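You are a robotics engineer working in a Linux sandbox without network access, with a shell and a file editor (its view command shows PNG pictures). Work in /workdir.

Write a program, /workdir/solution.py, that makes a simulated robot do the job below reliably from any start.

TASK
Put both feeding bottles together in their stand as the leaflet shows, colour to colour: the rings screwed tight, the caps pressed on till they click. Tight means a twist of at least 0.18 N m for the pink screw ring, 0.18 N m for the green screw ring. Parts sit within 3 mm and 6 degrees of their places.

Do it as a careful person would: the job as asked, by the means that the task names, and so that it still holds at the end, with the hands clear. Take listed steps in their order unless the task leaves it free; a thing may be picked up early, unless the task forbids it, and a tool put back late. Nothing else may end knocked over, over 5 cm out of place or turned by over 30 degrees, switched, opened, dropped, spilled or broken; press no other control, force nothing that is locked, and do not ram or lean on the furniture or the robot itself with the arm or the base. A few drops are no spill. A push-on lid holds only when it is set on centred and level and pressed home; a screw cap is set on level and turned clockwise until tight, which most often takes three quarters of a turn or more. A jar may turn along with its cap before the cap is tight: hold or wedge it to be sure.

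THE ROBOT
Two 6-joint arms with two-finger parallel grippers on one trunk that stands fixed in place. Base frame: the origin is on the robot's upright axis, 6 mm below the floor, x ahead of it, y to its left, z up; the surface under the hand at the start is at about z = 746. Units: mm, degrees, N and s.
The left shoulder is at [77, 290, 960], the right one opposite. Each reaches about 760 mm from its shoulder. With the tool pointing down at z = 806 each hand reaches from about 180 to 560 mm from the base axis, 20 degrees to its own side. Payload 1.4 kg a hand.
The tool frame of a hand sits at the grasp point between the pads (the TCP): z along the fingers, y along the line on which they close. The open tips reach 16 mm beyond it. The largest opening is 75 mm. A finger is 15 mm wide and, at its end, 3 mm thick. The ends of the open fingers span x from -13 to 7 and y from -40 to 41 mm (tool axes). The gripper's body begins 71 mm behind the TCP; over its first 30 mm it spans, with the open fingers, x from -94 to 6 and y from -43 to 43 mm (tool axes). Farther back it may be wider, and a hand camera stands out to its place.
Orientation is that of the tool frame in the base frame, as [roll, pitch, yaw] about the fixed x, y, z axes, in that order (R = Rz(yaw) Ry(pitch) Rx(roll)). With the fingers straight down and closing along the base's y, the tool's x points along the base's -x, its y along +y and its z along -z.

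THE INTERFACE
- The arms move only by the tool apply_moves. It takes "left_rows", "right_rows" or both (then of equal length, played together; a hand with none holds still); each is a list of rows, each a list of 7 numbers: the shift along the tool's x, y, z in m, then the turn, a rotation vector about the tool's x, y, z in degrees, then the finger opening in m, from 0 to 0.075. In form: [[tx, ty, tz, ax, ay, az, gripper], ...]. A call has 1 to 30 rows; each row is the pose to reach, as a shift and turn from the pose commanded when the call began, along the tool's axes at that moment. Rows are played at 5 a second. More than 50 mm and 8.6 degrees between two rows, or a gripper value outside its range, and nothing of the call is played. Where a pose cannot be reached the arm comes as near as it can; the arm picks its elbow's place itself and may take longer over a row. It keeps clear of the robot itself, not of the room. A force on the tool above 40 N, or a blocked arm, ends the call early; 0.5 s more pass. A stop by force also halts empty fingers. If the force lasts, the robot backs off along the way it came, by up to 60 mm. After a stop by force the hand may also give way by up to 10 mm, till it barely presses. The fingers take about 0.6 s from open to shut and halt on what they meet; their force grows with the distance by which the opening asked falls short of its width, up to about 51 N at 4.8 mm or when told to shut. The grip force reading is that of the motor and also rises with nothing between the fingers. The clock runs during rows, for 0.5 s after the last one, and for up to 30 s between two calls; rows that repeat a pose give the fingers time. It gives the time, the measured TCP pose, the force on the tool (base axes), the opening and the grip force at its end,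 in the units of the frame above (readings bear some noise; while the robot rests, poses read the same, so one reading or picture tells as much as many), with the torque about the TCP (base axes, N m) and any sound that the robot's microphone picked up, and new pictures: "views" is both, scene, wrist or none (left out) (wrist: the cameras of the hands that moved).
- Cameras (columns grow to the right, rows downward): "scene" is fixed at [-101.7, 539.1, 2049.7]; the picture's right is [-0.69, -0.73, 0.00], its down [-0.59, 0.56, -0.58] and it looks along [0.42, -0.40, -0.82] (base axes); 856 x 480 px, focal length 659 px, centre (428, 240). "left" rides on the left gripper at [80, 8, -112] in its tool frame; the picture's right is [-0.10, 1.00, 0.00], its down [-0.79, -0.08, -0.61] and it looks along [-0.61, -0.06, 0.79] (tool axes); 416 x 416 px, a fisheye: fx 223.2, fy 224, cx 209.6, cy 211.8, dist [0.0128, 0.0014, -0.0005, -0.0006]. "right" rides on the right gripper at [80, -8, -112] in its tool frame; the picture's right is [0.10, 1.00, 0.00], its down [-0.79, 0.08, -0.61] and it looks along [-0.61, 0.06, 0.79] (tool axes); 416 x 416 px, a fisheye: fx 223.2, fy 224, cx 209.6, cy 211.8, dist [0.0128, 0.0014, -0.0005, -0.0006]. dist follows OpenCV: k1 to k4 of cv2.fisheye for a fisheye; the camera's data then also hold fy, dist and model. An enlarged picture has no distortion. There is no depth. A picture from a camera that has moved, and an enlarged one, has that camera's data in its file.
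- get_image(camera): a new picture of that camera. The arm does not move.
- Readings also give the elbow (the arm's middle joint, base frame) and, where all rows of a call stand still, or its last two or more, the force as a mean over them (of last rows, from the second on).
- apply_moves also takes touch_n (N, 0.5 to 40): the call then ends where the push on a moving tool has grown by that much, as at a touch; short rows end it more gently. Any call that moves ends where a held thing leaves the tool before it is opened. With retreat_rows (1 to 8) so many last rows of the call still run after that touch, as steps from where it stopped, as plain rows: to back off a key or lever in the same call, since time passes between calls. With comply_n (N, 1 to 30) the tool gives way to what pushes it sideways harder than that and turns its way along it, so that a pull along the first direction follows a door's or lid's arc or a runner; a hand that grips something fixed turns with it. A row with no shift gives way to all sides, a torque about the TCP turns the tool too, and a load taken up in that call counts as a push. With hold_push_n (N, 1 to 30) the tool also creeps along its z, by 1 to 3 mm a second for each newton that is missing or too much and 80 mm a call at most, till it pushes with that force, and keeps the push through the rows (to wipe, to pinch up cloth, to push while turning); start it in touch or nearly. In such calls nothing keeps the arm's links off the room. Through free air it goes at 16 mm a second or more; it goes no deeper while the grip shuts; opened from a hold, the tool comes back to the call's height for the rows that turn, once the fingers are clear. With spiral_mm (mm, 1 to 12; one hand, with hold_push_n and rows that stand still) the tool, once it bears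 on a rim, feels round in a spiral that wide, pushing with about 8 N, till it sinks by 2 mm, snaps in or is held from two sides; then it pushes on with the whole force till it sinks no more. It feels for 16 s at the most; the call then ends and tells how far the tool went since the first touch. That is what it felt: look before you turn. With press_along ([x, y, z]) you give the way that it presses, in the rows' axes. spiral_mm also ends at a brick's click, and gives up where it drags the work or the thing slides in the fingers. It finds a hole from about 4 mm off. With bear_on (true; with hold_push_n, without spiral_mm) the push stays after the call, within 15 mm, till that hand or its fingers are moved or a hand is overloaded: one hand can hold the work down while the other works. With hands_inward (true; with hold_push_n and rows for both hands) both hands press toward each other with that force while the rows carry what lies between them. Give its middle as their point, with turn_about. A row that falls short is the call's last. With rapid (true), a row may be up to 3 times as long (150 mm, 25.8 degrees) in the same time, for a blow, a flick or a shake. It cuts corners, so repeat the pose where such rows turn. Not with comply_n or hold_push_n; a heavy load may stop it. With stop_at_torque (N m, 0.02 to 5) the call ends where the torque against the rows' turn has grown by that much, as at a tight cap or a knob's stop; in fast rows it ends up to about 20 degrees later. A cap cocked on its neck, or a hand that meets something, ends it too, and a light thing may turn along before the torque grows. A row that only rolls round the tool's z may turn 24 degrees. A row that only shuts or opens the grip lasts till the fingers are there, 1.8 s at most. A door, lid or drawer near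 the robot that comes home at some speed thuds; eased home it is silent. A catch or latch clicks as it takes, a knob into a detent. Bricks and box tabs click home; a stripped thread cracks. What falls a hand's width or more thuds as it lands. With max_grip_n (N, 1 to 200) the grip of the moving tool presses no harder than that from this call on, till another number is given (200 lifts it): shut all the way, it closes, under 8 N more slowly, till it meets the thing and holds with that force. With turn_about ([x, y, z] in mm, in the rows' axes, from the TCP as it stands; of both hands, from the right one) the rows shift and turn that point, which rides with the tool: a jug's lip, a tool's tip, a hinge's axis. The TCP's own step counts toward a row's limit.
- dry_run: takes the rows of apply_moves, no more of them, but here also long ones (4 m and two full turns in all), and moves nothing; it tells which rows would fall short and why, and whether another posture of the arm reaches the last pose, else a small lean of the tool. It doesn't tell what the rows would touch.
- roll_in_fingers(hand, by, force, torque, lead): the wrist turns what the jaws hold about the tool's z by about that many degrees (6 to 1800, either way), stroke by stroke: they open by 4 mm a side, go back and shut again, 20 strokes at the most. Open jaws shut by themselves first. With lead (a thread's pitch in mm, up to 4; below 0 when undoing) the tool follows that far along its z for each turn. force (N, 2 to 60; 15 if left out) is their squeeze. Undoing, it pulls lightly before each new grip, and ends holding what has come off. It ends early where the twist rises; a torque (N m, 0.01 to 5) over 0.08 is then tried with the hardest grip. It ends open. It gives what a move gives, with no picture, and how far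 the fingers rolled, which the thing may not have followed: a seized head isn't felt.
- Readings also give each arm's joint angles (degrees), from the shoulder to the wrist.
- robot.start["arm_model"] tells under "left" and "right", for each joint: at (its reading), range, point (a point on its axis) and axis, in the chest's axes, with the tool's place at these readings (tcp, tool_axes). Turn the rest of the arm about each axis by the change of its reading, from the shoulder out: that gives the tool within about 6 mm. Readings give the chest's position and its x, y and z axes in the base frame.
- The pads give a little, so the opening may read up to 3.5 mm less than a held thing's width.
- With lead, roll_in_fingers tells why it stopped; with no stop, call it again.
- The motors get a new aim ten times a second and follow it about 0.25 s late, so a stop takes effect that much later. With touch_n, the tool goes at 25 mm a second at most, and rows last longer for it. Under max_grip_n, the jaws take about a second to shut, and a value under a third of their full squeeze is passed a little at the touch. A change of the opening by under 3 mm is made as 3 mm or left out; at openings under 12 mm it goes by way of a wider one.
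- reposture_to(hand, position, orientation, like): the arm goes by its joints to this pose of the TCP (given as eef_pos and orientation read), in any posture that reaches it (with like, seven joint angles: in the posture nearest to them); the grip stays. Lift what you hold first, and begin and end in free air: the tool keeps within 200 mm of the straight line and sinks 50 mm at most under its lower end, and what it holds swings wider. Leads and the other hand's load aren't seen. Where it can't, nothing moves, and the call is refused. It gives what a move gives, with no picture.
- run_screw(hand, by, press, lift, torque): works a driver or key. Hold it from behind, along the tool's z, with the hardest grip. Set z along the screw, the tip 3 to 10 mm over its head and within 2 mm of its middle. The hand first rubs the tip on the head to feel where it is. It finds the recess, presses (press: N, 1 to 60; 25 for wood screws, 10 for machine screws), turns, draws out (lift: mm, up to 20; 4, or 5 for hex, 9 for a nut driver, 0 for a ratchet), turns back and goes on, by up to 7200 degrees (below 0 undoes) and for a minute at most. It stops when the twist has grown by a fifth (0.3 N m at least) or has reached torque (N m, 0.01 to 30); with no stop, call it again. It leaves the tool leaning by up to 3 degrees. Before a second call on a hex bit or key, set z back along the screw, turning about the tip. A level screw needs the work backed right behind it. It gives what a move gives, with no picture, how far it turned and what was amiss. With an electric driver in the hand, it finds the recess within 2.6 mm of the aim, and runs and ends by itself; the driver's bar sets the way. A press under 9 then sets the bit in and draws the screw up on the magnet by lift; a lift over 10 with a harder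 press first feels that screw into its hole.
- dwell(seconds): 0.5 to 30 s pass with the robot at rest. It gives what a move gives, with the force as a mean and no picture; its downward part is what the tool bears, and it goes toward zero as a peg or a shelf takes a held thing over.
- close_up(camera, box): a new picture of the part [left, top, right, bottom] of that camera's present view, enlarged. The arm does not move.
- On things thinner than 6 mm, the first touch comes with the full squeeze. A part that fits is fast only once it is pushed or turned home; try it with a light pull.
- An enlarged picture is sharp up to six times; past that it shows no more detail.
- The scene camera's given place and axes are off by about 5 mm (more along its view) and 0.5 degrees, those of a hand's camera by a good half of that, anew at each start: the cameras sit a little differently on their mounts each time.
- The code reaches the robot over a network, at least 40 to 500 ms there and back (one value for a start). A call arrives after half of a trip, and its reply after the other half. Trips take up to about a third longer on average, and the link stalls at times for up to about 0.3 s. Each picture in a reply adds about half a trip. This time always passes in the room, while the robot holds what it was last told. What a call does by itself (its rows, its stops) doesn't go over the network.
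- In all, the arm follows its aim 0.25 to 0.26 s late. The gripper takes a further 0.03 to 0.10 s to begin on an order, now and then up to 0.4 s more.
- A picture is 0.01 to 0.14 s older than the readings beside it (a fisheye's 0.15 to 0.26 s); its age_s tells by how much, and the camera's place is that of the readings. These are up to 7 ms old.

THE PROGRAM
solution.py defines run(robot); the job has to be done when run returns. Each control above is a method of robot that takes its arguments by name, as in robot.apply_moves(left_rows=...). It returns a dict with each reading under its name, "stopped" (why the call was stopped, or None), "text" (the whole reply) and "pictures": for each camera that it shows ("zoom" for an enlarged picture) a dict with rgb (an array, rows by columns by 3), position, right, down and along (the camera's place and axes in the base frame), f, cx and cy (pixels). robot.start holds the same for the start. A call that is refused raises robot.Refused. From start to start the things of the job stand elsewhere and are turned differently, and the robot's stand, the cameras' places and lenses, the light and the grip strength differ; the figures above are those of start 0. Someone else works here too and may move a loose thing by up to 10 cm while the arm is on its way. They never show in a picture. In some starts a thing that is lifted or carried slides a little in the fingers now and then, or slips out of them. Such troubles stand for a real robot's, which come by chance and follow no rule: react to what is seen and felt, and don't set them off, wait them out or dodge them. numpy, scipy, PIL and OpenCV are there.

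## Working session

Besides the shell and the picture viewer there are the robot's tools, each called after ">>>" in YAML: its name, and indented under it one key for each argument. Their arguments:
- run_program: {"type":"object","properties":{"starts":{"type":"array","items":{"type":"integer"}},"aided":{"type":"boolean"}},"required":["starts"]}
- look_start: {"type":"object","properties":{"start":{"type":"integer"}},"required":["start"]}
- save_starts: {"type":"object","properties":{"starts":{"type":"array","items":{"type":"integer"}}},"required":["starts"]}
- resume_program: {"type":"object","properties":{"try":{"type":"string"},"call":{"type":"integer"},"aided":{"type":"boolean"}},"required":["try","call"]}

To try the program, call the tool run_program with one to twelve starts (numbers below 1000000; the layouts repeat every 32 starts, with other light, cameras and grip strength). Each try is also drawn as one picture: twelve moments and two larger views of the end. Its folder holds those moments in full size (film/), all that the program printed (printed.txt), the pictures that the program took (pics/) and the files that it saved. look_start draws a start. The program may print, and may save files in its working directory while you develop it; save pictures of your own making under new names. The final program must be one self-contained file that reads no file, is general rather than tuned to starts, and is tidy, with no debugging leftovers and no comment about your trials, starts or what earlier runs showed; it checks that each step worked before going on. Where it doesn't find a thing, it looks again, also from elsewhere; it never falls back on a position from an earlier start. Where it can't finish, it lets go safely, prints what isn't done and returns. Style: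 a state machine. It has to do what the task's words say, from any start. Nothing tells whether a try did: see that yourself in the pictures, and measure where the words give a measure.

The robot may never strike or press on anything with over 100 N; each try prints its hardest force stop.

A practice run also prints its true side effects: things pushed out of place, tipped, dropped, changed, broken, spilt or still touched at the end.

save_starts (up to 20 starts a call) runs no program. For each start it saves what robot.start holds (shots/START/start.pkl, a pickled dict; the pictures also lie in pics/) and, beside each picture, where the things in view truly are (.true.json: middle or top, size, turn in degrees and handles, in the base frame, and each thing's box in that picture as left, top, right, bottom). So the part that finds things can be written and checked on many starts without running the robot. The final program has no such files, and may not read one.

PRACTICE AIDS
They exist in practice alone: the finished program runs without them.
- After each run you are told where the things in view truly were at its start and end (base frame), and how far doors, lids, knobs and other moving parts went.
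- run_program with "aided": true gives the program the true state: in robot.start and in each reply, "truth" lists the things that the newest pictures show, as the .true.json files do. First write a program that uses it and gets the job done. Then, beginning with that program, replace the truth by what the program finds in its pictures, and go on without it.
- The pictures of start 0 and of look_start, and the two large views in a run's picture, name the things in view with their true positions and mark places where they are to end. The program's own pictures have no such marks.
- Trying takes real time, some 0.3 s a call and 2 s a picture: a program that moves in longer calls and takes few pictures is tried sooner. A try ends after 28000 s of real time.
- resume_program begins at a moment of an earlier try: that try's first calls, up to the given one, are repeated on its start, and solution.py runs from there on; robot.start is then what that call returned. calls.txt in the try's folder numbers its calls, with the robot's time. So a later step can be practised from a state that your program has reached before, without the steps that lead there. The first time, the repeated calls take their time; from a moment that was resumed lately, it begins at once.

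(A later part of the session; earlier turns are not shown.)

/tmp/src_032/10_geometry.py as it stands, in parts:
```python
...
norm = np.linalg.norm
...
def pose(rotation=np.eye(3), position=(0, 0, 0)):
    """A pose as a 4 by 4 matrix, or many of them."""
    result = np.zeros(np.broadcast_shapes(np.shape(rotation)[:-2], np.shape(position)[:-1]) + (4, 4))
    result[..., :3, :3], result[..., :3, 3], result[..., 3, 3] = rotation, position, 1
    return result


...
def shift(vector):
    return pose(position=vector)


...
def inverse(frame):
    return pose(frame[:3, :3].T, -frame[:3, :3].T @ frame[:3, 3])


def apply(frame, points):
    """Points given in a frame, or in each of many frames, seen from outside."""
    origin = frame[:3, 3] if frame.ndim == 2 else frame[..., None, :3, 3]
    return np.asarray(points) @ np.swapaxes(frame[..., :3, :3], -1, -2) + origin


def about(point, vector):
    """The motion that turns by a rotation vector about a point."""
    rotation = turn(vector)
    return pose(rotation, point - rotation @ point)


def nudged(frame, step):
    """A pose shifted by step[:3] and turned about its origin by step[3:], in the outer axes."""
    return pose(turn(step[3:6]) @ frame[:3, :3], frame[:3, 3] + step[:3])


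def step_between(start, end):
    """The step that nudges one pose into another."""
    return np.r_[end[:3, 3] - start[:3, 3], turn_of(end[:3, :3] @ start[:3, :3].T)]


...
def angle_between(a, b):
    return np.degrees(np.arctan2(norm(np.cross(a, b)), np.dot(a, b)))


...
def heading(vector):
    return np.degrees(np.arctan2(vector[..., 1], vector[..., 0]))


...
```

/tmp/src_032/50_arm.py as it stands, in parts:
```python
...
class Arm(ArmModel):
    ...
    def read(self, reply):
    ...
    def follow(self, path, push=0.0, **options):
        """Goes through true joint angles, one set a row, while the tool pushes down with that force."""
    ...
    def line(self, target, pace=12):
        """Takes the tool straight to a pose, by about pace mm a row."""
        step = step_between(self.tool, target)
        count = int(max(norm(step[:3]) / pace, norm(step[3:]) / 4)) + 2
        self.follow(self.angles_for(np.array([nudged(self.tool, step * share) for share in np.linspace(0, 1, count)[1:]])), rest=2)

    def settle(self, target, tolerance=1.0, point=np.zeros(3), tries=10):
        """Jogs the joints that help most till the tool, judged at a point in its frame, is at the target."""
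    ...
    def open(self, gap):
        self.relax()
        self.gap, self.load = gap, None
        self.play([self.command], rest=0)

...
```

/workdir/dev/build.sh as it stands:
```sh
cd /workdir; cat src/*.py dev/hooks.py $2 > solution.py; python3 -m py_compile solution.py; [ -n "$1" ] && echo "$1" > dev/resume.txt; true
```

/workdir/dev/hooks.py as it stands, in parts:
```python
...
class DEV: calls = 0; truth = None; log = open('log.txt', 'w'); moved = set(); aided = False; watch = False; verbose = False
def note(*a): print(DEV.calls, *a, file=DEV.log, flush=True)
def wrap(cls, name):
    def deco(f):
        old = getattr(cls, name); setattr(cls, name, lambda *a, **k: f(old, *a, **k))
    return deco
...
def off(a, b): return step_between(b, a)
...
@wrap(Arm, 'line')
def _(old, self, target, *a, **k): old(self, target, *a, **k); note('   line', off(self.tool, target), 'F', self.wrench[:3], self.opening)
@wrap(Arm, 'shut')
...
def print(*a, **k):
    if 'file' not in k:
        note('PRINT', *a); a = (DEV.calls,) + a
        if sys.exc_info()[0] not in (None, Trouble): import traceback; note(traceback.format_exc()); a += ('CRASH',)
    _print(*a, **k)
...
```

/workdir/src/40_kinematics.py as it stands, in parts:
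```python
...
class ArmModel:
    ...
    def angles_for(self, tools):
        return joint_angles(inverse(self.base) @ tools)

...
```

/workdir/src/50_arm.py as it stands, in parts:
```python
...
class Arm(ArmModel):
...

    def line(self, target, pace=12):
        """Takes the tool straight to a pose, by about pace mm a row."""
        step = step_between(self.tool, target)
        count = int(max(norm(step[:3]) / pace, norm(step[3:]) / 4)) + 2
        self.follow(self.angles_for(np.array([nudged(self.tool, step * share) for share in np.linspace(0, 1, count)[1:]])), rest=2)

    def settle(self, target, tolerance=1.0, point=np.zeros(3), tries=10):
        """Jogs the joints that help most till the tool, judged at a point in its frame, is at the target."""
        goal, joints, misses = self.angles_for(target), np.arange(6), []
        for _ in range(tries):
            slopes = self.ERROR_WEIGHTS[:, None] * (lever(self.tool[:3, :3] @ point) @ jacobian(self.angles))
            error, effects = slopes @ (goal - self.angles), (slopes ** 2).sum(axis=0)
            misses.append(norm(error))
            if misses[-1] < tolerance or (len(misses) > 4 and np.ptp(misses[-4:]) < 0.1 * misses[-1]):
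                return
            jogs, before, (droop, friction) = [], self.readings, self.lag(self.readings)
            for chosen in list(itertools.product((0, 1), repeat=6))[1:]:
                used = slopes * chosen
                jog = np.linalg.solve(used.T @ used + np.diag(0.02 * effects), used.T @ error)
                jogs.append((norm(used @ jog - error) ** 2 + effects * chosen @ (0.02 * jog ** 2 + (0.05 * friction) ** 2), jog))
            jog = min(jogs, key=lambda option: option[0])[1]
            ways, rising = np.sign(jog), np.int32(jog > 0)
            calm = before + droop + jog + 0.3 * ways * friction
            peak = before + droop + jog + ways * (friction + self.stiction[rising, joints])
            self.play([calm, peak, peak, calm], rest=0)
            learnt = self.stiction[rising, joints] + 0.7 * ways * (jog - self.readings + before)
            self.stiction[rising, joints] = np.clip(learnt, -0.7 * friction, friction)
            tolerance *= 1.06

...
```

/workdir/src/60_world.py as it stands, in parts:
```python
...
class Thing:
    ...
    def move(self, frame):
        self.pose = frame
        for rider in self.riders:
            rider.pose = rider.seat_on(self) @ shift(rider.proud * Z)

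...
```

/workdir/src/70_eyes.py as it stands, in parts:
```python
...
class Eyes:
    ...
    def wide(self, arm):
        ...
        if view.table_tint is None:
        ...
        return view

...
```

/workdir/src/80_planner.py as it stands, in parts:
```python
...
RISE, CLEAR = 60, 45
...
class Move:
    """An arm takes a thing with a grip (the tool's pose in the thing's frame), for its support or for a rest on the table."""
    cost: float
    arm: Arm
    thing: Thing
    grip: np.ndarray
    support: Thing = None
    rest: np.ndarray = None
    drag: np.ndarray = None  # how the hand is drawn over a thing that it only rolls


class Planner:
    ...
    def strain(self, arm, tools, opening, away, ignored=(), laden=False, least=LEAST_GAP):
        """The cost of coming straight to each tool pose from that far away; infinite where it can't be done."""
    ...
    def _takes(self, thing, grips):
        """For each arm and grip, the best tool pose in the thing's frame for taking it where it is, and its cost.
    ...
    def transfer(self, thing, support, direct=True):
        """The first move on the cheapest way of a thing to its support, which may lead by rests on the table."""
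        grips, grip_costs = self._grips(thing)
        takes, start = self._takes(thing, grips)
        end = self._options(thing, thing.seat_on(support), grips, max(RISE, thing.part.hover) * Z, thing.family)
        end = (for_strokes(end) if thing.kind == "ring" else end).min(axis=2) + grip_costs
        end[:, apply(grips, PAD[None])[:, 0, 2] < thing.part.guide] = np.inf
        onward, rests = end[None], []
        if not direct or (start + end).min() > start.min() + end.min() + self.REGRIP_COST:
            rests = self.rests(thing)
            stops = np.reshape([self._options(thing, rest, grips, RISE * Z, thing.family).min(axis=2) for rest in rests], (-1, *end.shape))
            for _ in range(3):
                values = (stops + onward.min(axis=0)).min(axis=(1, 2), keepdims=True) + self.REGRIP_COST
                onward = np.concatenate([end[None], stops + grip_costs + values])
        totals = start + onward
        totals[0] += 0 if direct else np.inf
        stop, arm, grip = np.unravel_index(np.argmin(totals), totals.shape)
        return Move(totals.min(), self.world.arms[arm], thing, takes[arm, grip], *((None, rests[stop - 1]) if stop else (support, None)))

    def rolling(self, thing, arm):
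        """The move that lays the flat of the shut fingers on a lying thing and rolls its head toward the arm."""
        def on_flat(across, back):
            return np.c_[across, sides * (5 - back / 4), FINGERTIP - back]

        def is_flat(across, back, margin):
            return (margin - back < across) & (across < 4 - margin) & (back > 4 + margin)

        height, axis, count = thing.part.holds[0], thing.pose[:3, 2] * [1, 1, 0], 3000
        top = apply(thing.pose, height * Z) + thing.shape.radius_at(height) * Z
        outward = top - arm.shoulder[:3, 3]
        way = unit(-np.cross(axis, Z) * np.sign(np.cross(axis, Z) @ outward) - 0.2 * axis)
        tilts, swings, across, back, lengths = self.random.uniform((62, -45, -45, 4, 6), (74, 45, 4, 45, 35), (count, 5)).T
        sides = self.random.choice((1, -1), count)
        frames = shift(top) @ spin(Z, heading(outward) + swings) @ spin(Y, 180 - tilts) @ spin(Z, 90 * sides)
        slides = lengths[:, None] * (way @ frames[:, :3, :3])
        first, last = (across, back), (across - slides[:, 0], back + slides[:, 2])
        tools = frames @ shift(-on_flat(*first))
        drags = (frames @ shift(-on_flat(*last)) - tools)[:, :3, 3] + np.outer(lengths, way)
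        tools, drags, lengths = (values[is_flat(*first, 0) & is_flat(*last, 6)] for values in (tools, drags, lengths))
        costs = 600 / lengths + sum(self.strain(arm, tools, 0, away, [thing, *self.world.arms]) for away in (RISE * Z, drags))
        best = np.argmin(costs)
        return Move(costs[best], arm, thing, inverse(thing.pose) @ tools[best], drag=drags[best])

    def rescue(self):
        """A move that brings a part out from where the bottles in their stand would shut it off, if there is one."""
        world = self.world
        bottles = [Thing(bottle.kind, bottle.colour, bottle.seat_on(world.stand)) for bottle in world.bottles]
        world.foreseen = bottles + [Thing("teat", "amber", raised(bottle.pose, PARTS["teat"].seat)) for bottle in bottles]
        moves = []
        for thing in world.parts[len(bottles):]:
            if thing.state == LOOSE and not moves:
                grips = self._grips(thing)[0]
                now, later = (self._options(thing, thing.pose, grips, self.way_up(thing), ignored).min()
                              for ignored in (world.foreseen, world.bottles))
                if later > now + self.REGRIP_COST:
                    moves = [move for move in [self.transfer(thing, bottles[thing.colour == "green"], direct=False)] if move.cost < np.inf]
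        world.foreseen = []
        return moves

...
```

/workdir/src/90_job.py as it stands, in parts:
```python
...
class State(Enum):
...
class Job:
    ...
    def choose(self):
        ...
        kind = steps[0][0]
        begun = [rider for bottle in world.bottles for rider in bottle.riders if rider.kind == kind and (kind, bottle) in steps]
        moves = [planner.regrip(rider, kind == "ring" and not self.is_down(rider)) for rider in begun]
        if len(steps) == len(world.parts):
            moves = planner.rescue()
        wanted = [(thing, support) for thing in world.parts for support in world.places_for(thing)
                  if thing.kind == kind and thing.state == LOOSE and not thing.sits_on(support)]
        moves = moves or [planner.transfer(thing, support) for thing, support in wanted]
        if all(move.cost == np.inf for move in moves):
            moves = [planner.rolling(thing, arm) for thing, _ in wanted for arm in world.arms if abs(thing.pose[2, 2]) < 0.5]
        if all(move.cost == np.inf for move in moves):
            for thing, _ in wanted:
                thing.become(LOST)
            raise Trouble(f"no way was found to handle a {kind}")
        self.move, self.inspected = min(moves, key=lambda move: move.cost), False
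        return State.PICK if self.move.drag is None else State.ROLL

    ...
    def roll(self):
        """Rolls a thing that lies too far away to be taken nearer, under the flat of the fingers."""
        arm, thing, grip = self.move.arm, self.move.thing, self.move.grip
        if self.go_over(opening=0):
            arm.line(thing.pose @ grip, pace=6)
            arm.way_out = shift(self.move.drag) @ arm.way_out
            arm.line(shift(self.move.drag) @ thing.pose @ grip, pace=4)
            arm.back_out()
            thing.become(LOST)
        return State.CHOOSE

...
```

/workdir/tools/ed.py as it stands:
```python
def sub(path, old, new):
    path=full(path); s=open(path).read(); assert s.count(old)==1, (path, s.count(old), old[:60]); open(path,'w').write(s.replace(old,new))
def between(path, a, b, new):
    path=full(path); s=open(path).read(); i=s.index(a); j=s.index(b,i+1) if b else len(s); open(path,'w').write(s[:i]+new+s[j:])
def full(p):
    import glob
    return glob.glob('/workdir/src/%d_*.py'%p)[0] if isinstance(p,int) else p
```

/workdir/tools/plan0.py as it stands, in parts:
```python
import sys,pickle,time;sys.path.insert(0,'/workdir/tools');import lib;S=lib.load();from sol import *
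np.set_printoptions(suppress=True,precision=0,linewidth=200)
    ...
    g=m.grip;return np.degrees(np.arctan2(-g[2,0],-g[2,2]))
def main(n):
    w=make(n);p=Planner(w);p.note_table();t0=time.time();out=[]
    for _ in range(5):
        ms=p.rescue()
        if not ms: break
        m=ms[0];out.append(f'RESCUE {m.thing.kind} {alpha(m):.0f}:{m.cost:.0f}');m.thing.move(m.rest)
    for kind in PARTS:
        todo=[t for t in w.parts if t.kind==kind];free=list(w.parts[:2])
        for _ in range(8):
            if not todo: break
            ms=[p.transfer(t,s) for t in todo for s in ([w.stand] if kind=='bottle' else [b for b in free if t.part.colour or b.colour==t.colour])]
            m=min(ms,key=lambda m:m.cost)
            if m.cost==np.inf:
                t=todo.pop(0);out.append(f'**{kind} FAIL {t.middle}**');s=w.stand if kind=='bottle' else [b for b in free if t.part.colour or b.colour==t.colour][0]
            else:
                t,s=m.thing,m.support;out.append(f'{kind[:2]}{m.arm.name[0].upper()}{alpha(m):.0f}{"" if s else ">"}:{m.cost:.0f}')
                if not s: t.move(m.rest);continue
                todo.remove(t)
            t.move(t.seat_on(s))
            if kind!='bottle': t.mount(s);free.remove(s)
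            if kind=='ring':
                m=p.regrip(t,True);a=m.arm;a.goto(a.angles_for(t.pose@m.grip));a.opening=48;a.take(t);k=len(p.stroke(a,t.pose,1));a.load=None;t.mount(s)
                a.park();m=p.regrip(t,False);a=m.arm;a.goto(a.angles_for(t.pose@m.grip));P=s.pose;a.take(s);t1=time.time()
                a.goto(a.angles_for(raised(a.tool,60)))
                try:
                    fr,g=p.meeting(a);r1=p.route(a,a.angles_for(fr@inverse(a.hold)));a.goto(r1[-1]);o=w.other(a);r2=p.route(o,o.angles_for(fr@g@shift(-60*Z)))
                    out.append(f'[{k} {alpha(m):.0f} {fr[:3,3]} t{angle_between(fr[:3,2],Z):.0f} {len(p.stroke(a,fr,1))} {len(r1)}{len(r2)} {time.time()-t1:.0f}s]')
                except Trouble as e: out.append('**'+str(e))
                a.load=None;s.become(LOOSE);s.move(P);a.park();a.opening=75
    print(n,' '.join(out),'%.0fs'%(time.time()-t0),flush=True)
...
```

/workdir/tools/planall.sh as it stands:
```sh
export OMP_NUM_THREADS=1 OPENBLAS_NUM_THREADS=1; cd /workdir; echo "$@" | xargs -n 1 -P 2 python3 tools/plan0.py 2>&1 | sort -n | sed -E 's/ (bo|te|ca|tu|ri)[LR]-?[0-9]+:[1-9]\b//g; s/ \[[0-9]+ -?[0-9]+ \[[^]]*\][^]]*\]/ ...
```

```bash
cd /workdir && cat > /tmp/e5.py <<'EOF'
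import sys; sys.path.insert(0,'/workdir/tools')
from ed import *
sub(80,'''        takes, start = self._takes(thing, grips)
''','''        takes, start = self._takes(thing, grips)
        if np.isinf(start).all() and abs(thing.pose[2, 2]) < 0.5:
            return min((self._rolling(thing, arm) for arm in self.world.arms), key=lambda move: move.cost)
''')
sub(80,"def rolling(","def _rolling(")
sub(80,'''        costs = 600 / lengths + sum(self.strain(arm, tools, 0, away, [thing, *self.world.arms]) for away in (RISE * Z, drags))''',
'''        ignored = [thing, *self.world.arms, *self.world.foreseen]
        costs = 600 / lengths + sum(self.strain(arm, tools, 0, away, ignored) for away in (RISE * Z, drags))''')
sub(80,"if later > now + self.REGRIP_COST:","if later >= now + self.REGRIP_COST:")
sub(90,'''        if all(move.cost == np.inf for move in moves):
            moves = [planner.rolling(thing, arm) for thing, _ in wanted for arm in world.arms if abs(thing.pose[2, 2]) < 0.5]
''','')
p='/workdir/tools/plan0.py'
sub(p,"def main(n):",'''def rolled(m):
    t=m.thing;P=t.pose;apex=apply(P,-30*Z);L=m.drag@np.cross(Z,P[:3,2])/2;t.move(shift((m.drag@P[:3,2])*P[:3,2]*[1,1,0]*.5)@about(apex,np.degrees(L/130)*.75*Z)@P)
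    return f'ROLL{norm(m.drag):.0f}:{m.cost:.0f}>{heading(t.pose[:3,2]):.0f}'
def main(n):''')
sub(p,"for _ in range(5):","for _ in range(15):")
sub(p,"m=ms[0];","m=ms[0]\n        if m.drag is not None: out.append('R'+rolled(m));continue\n        ")
sub(p,"for _ in range(8):","for _ in range(18):")
sub(p,"            else:\n                t,s=m","            elif m.drag is not None: out.append(rolled(m));continue\n            else:\n                t,s=m")
EOF
python3 /tmp/e5.py; time bash tools/planall.sh 0 2 90 54; grep -E "ROLL|PICK.*tube|saw . blue tube .*\[7|PRINT" runs/041_start66/log.txt runs/034_start32/log.txt runs/041_start54/log.txt -h | cut -c1-150
```

```text
0 RROLL31:55>-113 RROLL18:83>-116 RROLL27:60>-120 RROLL21:71>-123 RROLL21:74>-127 RROLL18:81>-130 RROLL42:55>-136 RROLL62:35>-146 RROLL61:27>-156 RROLL55:28>-165 RESCUE teat 40:15 tuL-35:14 riR40:10 34s
2 RROLL63:23>125 tuL-35>:24 riR15>:15 riL40:10 39s
54 RESCUE tube 135:36 18s
90 RROLL24:65>80 RROLL24:65>84 RROLL51:42>92 RROLL60:38>102 RROLL36:43>108 RROLL33:44>113 RROLL54:37>122 RESCUE tube -45:32 tuR-65>:11 riR20>:12 caR15>:7 58s
13    saw l blue tube 0.98 1.00 s0 [736.1 282.9 749.9] err [-3.9 14.9  1.9] tilt 82/82
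76 PICK left blue tube to pink bottle cost 5 alpha -65 h 101 [ -1.  33.  26. -73.   9.  32.] 
98 ROLL
107    saw l blue tube 1.00 1.00 s1 [728.2 259.5 748.2] err [-0.8  1.5  0.2] tilt 82/82
107 ROLL
116    saw l blue tube 0.79 0.93 s0 [713.2 244.2 748. ] err [-0.8 -0.8 -0. ] tilt 82/82
116 PRINT choose: no way was found to handle a tube
121    saw l blue tube 0.94 0.86 s0 [711.7 245.3 748.1] err [-2.3  0.3  0.1] tilt 82/82
121 PICK left blue tube to [527.6 227.4 740.3] cost 36 alpha -45 h 66 [ -4.  80. -56. -61.  -7. -17.] 
124    saw l blue tube 0.95 0.91 s0 [712.2 245.3 748.1] err [-1.8  0.3  0.1] tilt 82/82
126    saw l blue tube 0.80 0.61 s0 [712.2 245.3 748. ] err [-1.8  0.3  0. ] tilt 82/82
144 PICK left blue tube to green bottle cost 4 alpha 55 h 101 [ 18.  53.   1. -54. -27.  91.] 
651 PRINT Both bottles are put together in their stand.
12    saw l blue tube 0.93 1.00 s0 [794.4 300.7 753.4] err [-1.6  3.7 -2.6] tilt 82/82
95 PICK left blue tube to green bottle cost 6 alpha 85 h 101 [-25.  46.  -0. -46.  -3. -65.] 
115 ROLL
124    saw l blue tube 0.99 1.00 s2 [777.3 305.  756.4] err [ 1.3 -0.   0.4] tilt 82/82
124 ROLL
133    saw l blue tube 0.84 1.00 s1 [778.3 305.3 756.3] err [1.3 1.3 0.3] tilt 82/82
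133 ROLL
142    saw l blue tube 0.99 1.00 s1 [785.4 303.4 756.5] err [ 1.4 -0.6  0.5] tilt 82/82
142 ROLL
151    saw l blue tube 0.98 1.00 s1 [777.6 307.2 756.1] err [-1.4  0.2  0.1] tilt 82/82
151 ROLL
160    saw l blue tube 1.00 1.00 s1 [773.  305.9 756.2] err [-2.  -3.1  0.2] tilt 82/82
160 ROLL
169    saw l blue tube 1.00 1.00 s1 [774.1 309.3 756.4] err [-0.9  0.3  0.4] tilt 82/82
169 ROLL
177    saw l blue tube 1.00 1.00 s2 [764.3 319.2 756.5] err [ 1.3 -0.8  0.5] tilt 82/82
177 ROLL
186    saw l blue tube 0.97 1.00 s3 [766.7 321.2 756.5] err [-1.3  0.2  0.5] tilt 82/82
186 ROLL
196    saw l blue tube 1.00 1.00 s1 [754.9 345.3 756.3] err [-1.1  0.3  0.3] tilt 82/82
196 PICK left blue tube to pink bottle cost 24 alpha -45 h 101 [  1.  77. -53. -60.  12.  34.] 
201    saw l blue tube 0.89 0.91 s1 [763.5 344.2 756.1] err [ 7.5 -0.8  0.1] tilt 82/82
613 PRINT Both bottles are put together in their stand.
12    saw l blue tube 0.84 1.00 s1 [702.2 209.8 744.8] err [-5.8  7.8  1.8] tilt 82/82
84 PICK left blue tube to pink bottle cost 6 alpha -65 h 101 [-16.  35.  24. -74.  -8. -27.] 
108 PICK left blue tube to [ 360.5 -193.   734.7] cost 40 alpha 135 h 66 [-16.  80. -50. -74.  31.  32.] 
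112    saw l blue tube 0.93 0.85 s1 [706.9 201.6 742. ] err [-1.1 -0.4 -1. ] tilt 82/82
114    saw l blue tube 0.70 0.77 s1 [707.4 201.6 741.9] err [-0.6 -0.4 -1.1] tilt 82/82
133 PICK right blue tube to green bottle cost 4 alpha 65 h 101 [ -9.  50.   4. -43.  14. -52.] 
542 PRINT Both bottles are put together in their stand.
real	1m34.432s
user	2m2.783s
sys	0m1.666s
```

```bash
cd /workdir && cat > dev/x_roll2.py <<'EOF'
@wrap(Job, 'choose')
def _(old, self):
    r = old(self)
    if r == State.ROLL:
        m = self.move; t = m.thing; top = apply(t.pose, 101 * Z) + 18 * Z; T = t.pose @ m.grip
        note('roll', round(m.cost), m.drag, m.arm.angles_for(T), 'tilt %.0f' % angle_between(T[:3, 2], -Z), apply(inverse(T), top), apply(inverse(T), top - m.drag / 2))
    if r == State.PICK: print('pick', self.move.thing, self.move.thing.middle, self.move.cost)
    return State.DONE if r == State.PICK or DEV.calls > 200 else r
@wrap(Arm, 'line')
def _(old, self, *a, **k):
    old(self, *a, **k)
    if DEV.state == State.ROLL:
        DEV.job.eyes.wide(self); ts = [t for t in DEV.truth if 'tube' in t['name'] and t['centre'][0] > 660]
        note('    true', *[(t['centre'], t['yaw'] - 90, t['tilt']) for t in ts])
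EOF
bash dev/build.sh '' dev/x_roll2.py
```

```text
(no output)
```

>>> run_program:
  starts: [90,32]
  aided: true

```text
start 90: the program ran to its end; ended at 169 s after 92 calls; force stops 0; side effects: none; picture: runs/042_start90/film.png
truly, at the start (base frame, mm): beech bottle stand middle [490.0, 292.0, 767.0], turned 78.0 degrees; pink feeding bottle middle [479.0, -13.0, 812.0], turned 23.0 degrees; blue vent tube middle [600.0, -61.0, 762.0], turned -63.0 degrees; amber teat middle [403.0, -108.0, 769.0], turned -157.0 degrees; green feeding bottle middle [477.0, 83.0, 812.0], turned 112.0 degrees; blue vent tube middle [774.0, 170.0, 762.0], turned 165.0 degrees; amber teat middle [333.0, -60.0, 769.0], turned 16.0 degrees; pink screw ring middle [391.0, 116.0, 761.0], turned -86.0 degrees; pink teat cap middle [464.0, -397.0, 774.0], turned 3.0 degrees; green screw ring middle [576.0, -297.0, 761.0], turned -152.0 degrees; green teat cap middle [388.0, -189.0, 774.0], turned -139.0 degrees; white draining block middle [654.0, 296.0, 767.0], turned -99.0 degrees
truly, at the end (base frame, mm): beech bottle stand middle [490.0, 292.0, 767.0], turned 78.0 degrees; pink feeding bottle middle [479.0, -13.0, 812.0], turned 23.0 degrees; blue vent tube middle [600.0, -61.0, 762.0], turned -63.0 degrees; amber teat middle [403.0, -108.0, 769.0], turned -157.0 degrees; green feeding bottle middle [477.0, 83.0, 812.0], turned 112.0 degrees; blue vent tube middle [713.0, 158.0, 762.0], turned -142.0 degrees; amber teat middle [333.0, -60.0, 769.0], turned 16.0 degrees; pink screw ring middle [391.0, 116.0, 761.0], turned -86.0 degrees; pink teat cap middle [464.0, -397.0, 774.0], turned 3.0 degrees; green screw ring middle [576.0, -297.0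, 761.0], turned -152.0 degrees; green teat cap middle [388.0, -189.0, 774.0], turned -139.0 degrees; white draining block middle [654.0, 296.0, 767.0], turned -99.0 degrees; leaflet middle [817.0, -137.0, 882.0], turned -103.0 degrees
92 pick blue tube [711.9 159.1 760.9] 41.50109758913673

start 32: the program ran to its end; ended at 133 s after 71 calls; force stops 0; side effects: none; picture: runs/042_start32/film.png
truly, at the start (base frame, mm): beech bottle stand middle [494.0, -19.0, 762.0], turned -14.0 degrees; pink feeding bottle middle [630.0, -409.0, 807.0], turned -101.0 degrees; blue vent tube middle [459.0, 196.0, 756.0], turned -9.0 degrees; amber teat middle [435.0, -333.0, 764.0], turned 52.0 degrees; green feeding bottle middle [482.0, 308.0, 807.0], turned -80.0 degrees; blue vent tube middle [796.0, 297.0, 756.0], turned -18.0 degrees; amber teat middle [640.0, -29.0, 764.0], turned -127.0 degrees; pink screw ring middle [617.0, 103.0, 756.0], turned -167.0 degrees; pink teat cap middle [339.0, -196.0, 769.0], turned -123.0 degrees; green screw ring middle [324.0, -398.0, 756.0], turned 0.0 degrees; green teat cap middle [490.0, -210.0, 769.0], turned 109.0 degrees
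truly, at the end (base frame, mm): beech bottle stand middle [494.0, -19.0, 762.0], turned -14.0 degrees; pink feeding bottle middle [630.0, -409.0, 807.0], turned -101.0 degrees; blue vent tube middle [459.0, 196.0, 756.0], turned -9.0 degrees; amber teat middle [435.0, -333.0, 764.0], turned 52.0 degrees; green feeding bottle middle [482.0, 308.0, 807.0], turned -80.0 degrees; blue vent tube middle [772.0, 308.0, 756.0], turned 126.0 degrees; amber teat middle [640.0, -29.0, 764.0], turned -127.0 degrees; pink screw ring middle [617.0, 103.0, 756.0], turned -167.0 degrees; pink teat cap middle [339.0, -196.0, 769.0], turned -123.0 degrees; green screw ring middle [324.0, -398.0, 756.0], turned 0.0 degrees; green teat cap middle [490.0, -210.0, 769.0], turned 109.0 degrees; white draining block middle [620.0, 244.0, 762.0], turned -98.0 degrees
71 pick amber teat [638.7 -29.6 764.2] 15.557682989856232
```

```bash
cd /workdir && for s in 90 32; do grep -E " roll |true|line" runs/042_start$s/log.txt | sed -E 's/ +/ /g; s/\[ /[/g; s/ F .*//; s/line (\[\S+ \S+ \S+).*/\1]/; s/\.0\b//g' | awk '/roll/{printf "\n%s\n   ", $0; next}{$1=""; printf "%s", $0}' | sed 's/true //g'; done
```

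```text
33 roll 64 [-24. 1.1 2.1] [-13.8 92.7 -63.2 -93.2 16.8 -81.6] tilt 66 [-1.7 -0.8 -7.3] [-3.3 3.1 4. ]
    [1. -3.9 3.9] ([774, 170, 762], 75, 82) [3.5 0.8 5.8] ([768, 171, 763], 77, 83) [2.7 -2. 4.] ([755, 171, 762], -64, 82)
46 roll 40 [-60.4 -14.5 5.7] [-14.3 90.5 -58.4 -94.4 21.7 -78.8] tilt 65 [-5. -6. -27.9] [-3.1 4.5 1.4]
    [2.1 -1.2 5.3] ([756, 171, 762], -55, 82) [3.4 2. 5.5] ([735, 168, 762], -79, 82) [2.4 -0.1 4.5] ([748, 170, 762], -78, 82)
58 roll 51 [-28.7 -9.1 3.3] [-14.7 84.8 -48.8 -95.3 23.7 -76.4] tilt 63 [-9.2 -4.5 -21.8] [-7.9 0.9 -7.7]
    [0.8 -0.8 4.4] ([748, 170, 762], -78, 82) [2.1 -0.2 4.5] ([737, 168, 762], -79, 82) [1.6 -1.1 5.8] ([737, 168, 762], -79, 82)
69 roll 51 [-26.7 -12.9 3.2] [-14.5 77.9 -33.8 -104.1 18.3 -79.4] tilt 62 [-7.8 -5.5 -26.1] [-2.9 -0.5 -13. ]
    [2.3 0.5 5.4] ([737, 168, 762], -79, 82) [3.2 3.1 4.7] ([728, 164, 762], -82, 82) [3. -2.3 5.7] ([728, 164, 762], -82, 82)
81 roll 70 [-17.5 -10.6 2. ] [-15.3 76.4 -29.3 -107.6 21.9 -77.9] tilt 64 [-11.9 -5.8 -27.2] [-8.2 -2.5 -18.2]
    [1.6 1. 6.5] ([729, 165, 762], -82, 82) [2.2 1.8 6.1] ([723, 162, 762], -120, 82) [2. -0.6 4.6] ([713, 158, 762], -232, 82)
32 roll 51 [-28. 16.1 2.2] [-8.8 91.4 -58.1 -98.9 9.6 -85.6] tilt 66 [2. -5.5 -25.8] [-6.5 -1. -12.8]
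    [2.8 3.6 8.4] ([796, 297, 756], -108, 82) [1.8 -7.5 5.1] ([793, 298, 756], -108, 82) [1.5 -1.3 4.5] ([802, 296, 756], -110, 82)
47 roll 46 [-33.4 15.5 3.6] [-6.3 87. -51.4 -99. -1.6 -90.6] tilt 64 [-3.9 -3.1 -16.3] [-9.2 3.1 0.3]
    [1.3 0.1 4.3] ([800, 296, 756], -108, 83) [2.2 -6.2 3.9] ([790, 299, 756], -108, 82) [1.7 -1.8 4.5] ([781, 303, 756], -102, 82)
59 roll 61 [-21. 16.4 1.1] [-10.2 91.1 -56.3 -99.4 23.8 -79.2] tilt 67 [-7. -5.8 -27. ] [-17.7 -3.3 -19.5]
    [1.5 1.2 5.1] ([782, 302, 756], -104, 82) [3.1 -8. 5.4] ([781, 304, 756], -101, 82) [2. -1.3 4.4] ([772, 308, 756], 36, 82)
```

```bash
cd /workdir && cat > /tmp/e6.py <<'EOF'
import sys; sys.path.insert(0,'/workdir/tools')
from ed import *
between(50,"    def line(self","    def settle(self",'''    def line(self, *targets, pace=12):
        """Takes the tool straight from pose to pose, by about pace mm a row."""
        path = []
        for start, end in itertools.pairwise([self.tool, *targets]):
            step = step_between(start, end)
            count = int(max(norm(step[:3]) / pace, norm(step[3:]) / 4)) + 2
            path += [nudged(start, step * share) for share in np.linspace(0, 1, count)[1:]]
        self.follow(self.angles_for(np.array(path)), rest=2)

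''')
sub(80,"* [1, 1, 0], 3000","* [1, 1, 0], 12000")
between(80,"        ignored = [thing, *self.world.arms, *self.world.foreseen]","    def rescue",'''        drags = np.array([drags, drags + 20 * way + 14 * Z])
        ignored = [thing, *self.world.arms, *self.world.foreseen]
        costs = 600 / lengths + sum(self.strain(arm, tools, 0, away, ignored) for away in (RISE * Z, *drags))
        best = np.argmin(costs)
        return Move(costs[best], arm, thing, inverse(thing.pose) @ tools[best], drags=drags[:, best])

''')
sub(80,"    drag: np.ndarray = None  # how the hand is drawn over a thing that it only rolls","    drags: np.ndarray = None  # how the hand is drawn over a thing that it only rolls, and on till it is off it")
sub(90,"self.move.drag is None","self.move.drags is None")
sub(90,'''            arm.way_out = shift(self.move.drag) @ arm.way_out
            arm.line(shift(self.move.drag) @ thing.pose @ grip, pace=4)
''','''            arm.way_out = shift(self.move.drags[-1]) @ arm.way_out
            arm.line(*(shift(self.move.drags) @ thing.pose @ grip), pace=6)
''')
p='/workdir/tools/plan0.py'; s=open(p).read().replace('m.drag is','m.drags is').replace('m.drag@','m.drags[0]@').replace('m.drag)','m.drags[0])'); open(p,'w').write(s)
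p='/workdir/dev/x_roll2.py'; s=open(p).read().replace('m.drag','m.drags[0]').replace("r == State.PICK or","r == State.PICK and self.move.thing.kind != 'teat' or"); open(p,'w').write(s)
sub('/workdir/dev/hooks.py',"def _(old, self, target, *a, **k): old(self, target, *a, **k); note('   line', off(self.tool, target)","def _(old, self, *a, **k): old(self, *a, **k); note('   line', off(self.tool, a[-1])")
EOF
python3 /tmp/e6.py; bash dev/build.sh '' dev/x_roll2.py; cat > tools/rolllog.sh <<'EOF'
for d in runs/$1_*; do grep -E " roll |true|line" $d/log.txt | sed -E 's/ +/ /g; s/\[ /[/g; s/ F .*//; s/line (\[\S+ \S+ \S+).*/\1]/; s/\.0\b//g; s/, 7[0-9]+\], -?[0-9]+, [0-9]+\)/)/; s/\(\[/(/; s/(roll [0-9]+ \[[^]]*\]).*/\1/' | awk '/roll/{printf "\n%s  ", $0; n=0; next}{$1=""; if (n++<6) printf "%s", $0}' | sed 's/true //g'; echo; done
EOF
```

```text
(no output)
```

>>> run_program:
  starts: [122,32]
  aided: true

```text
start 122: the program ran to its end; ended at 128 s after 69 calls; force stops 0; side effects: none; picture: runs/043_start122/film.png
truly, at the start (base frame, mm): beech bottle stand middle [490.0, 292.0, 762.0], turned 78.0 degrees; pink feeding bottle middle [479.0, -13.0, 807.0], turned 23.0 degrees; blue vent tube middle [600.0, -61.0, 757.0], turned -63.0 degrees; amber teat middle [403.0, -108.0, 764.0], turned -157.0 degrees; green feeding bottle middle [477.0, 83.0, 807.0], turned 112.0 degrees; blue vent tube middle [774.0, 170.0, 757.0], turned 165.0 degrees; amber teat middle [333.0, -60.0, 764.0], turned 16.0 degrees; pink screw ring middle [391.0, 116.0, 756.0], turned -86.0 degrees; pink teat cap middle [464.0, -397.0, 769.0], turned 3.0 degrees; green screw ring middle [576.0, -297.0, 756.0], turned -152.0 degrees; green teat cap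 middle [388.0, -189.0, 769.0], turned -139.0 degrees; white draining block middle [654.0, 296.0, 762.0], turned -99.0 degrees
truly, at the end (base frame, mm): beech bottle stand middle [490.0, 292.0, 762.0], turned 78.0 degrees; pink feeding bottle middle [479.0, -13.0, 807.0], turned 23.0 degrees; blue vent tube middle [600.0, -61.0, 757.0], turned -63.0 degrees; amber teat middle [403.0, -108.0, 764.0], turned -157.0 degrees; green feeding bottle middle [477.0, 83.0, 807.0], turned 112.0 degrees; blue vent tube middle [714.0, 155.0, 757.0], turned -141.0 degrees; amber teat middle [333.0, -60.0, 764.0], turned 16.0 degrees; pink screw ring middle [391.0, 116.0, 756.0], turned -86.0 degrees; pink teat cap middle [464.0, -397.0, 769.0], turned 3.0 degrees; green screw ring middle [576.0, -297.0, 756.0], turned -152.0 degrees; green teat cap middle [388.0, -189.0, 769.0], turned -139.0 degrees; white draining block middle [654.0, 296.0, 762.0], turned -99.0 degrees; leaflet middle [817.0, -137.0, 877.0], turned -103.0 degrees
69 pick blue tube [711.9 154.9 755.8] 37.21225573106909

start 32: the program ran to its end; ended at 193 s after 96 calls; force stops 0; side effects: none; picture: runs/043_start32/film.png
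truly, at the start (base frame, mm): beech bottle stand middle [494.0, -19.0, 762.0], turned -14.0 degrees; pink feeding bottle middle [630.0, -409.0, 807.0], turned -101.0 degrees; blue vent tube middle [459.0, 196.0, 756.0], turned -9.0 degrees; amber teat middle [435.0, -333.0, 764.0], turned 52.0 degrees; green feeding bottle middle [482.0, 308.0, 807.0], turned -80.0 degrees; blue vent tube middle [796.0, 297.0, 756.0], turned -18.0 degrees; amber teat middle [640.0, -29.0, 764.0], turned -127.0 degrees; pink screw ring middle [617.0, 103.0, 756.0], turned -167.0 degrees; pink teat cap middle [339.0, -196.0, 769.0], turned -123.0 degrees; green screw ring middle [324.0, -398.0, 756.0], turned 0.0 degrees; green teat cap middle [490.0, -210.0, 769.0], turned 109.0 degrees
truly, at the end (base frame, mm): beech bottle stand middle [494.0, -19.0, 762.0], turned -14.0 degrees; pink feeding bottle middle [630.0, -409.0, 807.0], turned -101.0 degrees; blue vent tube middle [459.0, 196.0, 756.0], turned -9.0 degrees; amber teat middle [435.0, -333.0, 764.0], turned 52.0 degrees; green feeding bottle middle [482.0, 308.0, 807.0], turned -80.0 degrees; blue vent tube middle [776.0, 304.0, 756.0], turned 8.0 degrees; amber teat middle [532.0, -317.0, 764.0], turned -97.0 degrees; pink screw ring middle [617.0, 103.0, 756.0], turned -167.0 degrees; pink teat cap middle [339.0, -196.0, 769.0], turned -123.0 degrees; green screw ring middle [324.0, -398.0, 756.0], turned 0.0 degrees; green teat cap middle [490.0, -210.0, 769.0], turned 109.0 degrees; leaflet middle [809.0, -134.0, 877.0], turned -93.0 degrees
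73 pick amber teat [639.2 -30.2 763.5] 15.450243054274756
96 pick green bottle [480.3 307.8 806.9] 2.0138281843459716
```

```bash
cd /workdir && bash tools/rolllog.sh 043
```

```text
33 roll 73 [-24. 1.3 2.1]   [1.1 -2.9 3.5] (773, 170) [1.5 2.5 -0.3] (760, 171) [2.5 -1.3 5.7] (760, 171)
45 roll 47 [-50.9 -5.8 4.7]   [0.3 2.1 3.5] (760, 171) [0.2 -0.7 -1.] (726, 162) [1.8 -1.6 4.3] (725, 162)
57 roll 71 [-27. -17.6 2.6]   [1.8 0.9 5.1] (727, 162) [1.6 1.9 -1.7] (714, 155) [2.1 -1.7 3.] (714, 155)

32 roll 63 [-24.4 14.3 2.8]   [-1.7 4.5 6.] (796, 297) [-0.1 -5.3 -1.7] (797, 297) [1.4 -2.5 4.4] (797, 297)
47 roll 60 [-29.3 14.9 3.1]   [1.6 0.4 5.1] (797, 297) [-0.2 -5. -1.5] (781, 302) [0.7 -0.4 4.4] (781, 302)
59 roll 100 [-12.1 8.7 1.1]   [2.6 -2.5 7.1] (781, 302) [0.3 -1. -2.3] (776, 304) [2.4 -1.3 4.5] (776, 304)
```

```bash
cd /workdir && ls && wc -l src/*.py && cat dev/build.sh && cat tools/planall.sh
```

```text
__pycache__
dev
exp
lay.txt
old
pics
runs
shots
solution.py
src
start0
tools
view
   122 src/10_geometry.py
   210 src/20_shapes.py
   266 src/30_vision.py
   161 src/40_kinematics.py
   182 src/50_arm.py
    34 src/55_parts.py
   264 src/60_world.py
   285 src/70_eyes.py
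   297 src/80_planner.py
   444 src/90_job.py
  2265 total
cd /workdir; cat src/*.py dev/hooks.py $2 > solution.py; python3 -m py_compile solution.py; [ -n "$1" ] && echo "$1" > dev/resume.txt; true
export OMP_NUM_THREADS=1 OPENBLAS_NUM_THREADS=1; cd /workdir; echo "$@" | xargs -n 1 -P 2 python3 tools/plan0.py 2>&1 | sort -n | sed -E 's/ (bo|te|ca|tu|ri)[LR]-?[0-9]+:[1-9]\b//g; s/ \[[0-9]+ -?[0-9]+ \[[^]]*\][^]]*\]//g'
```

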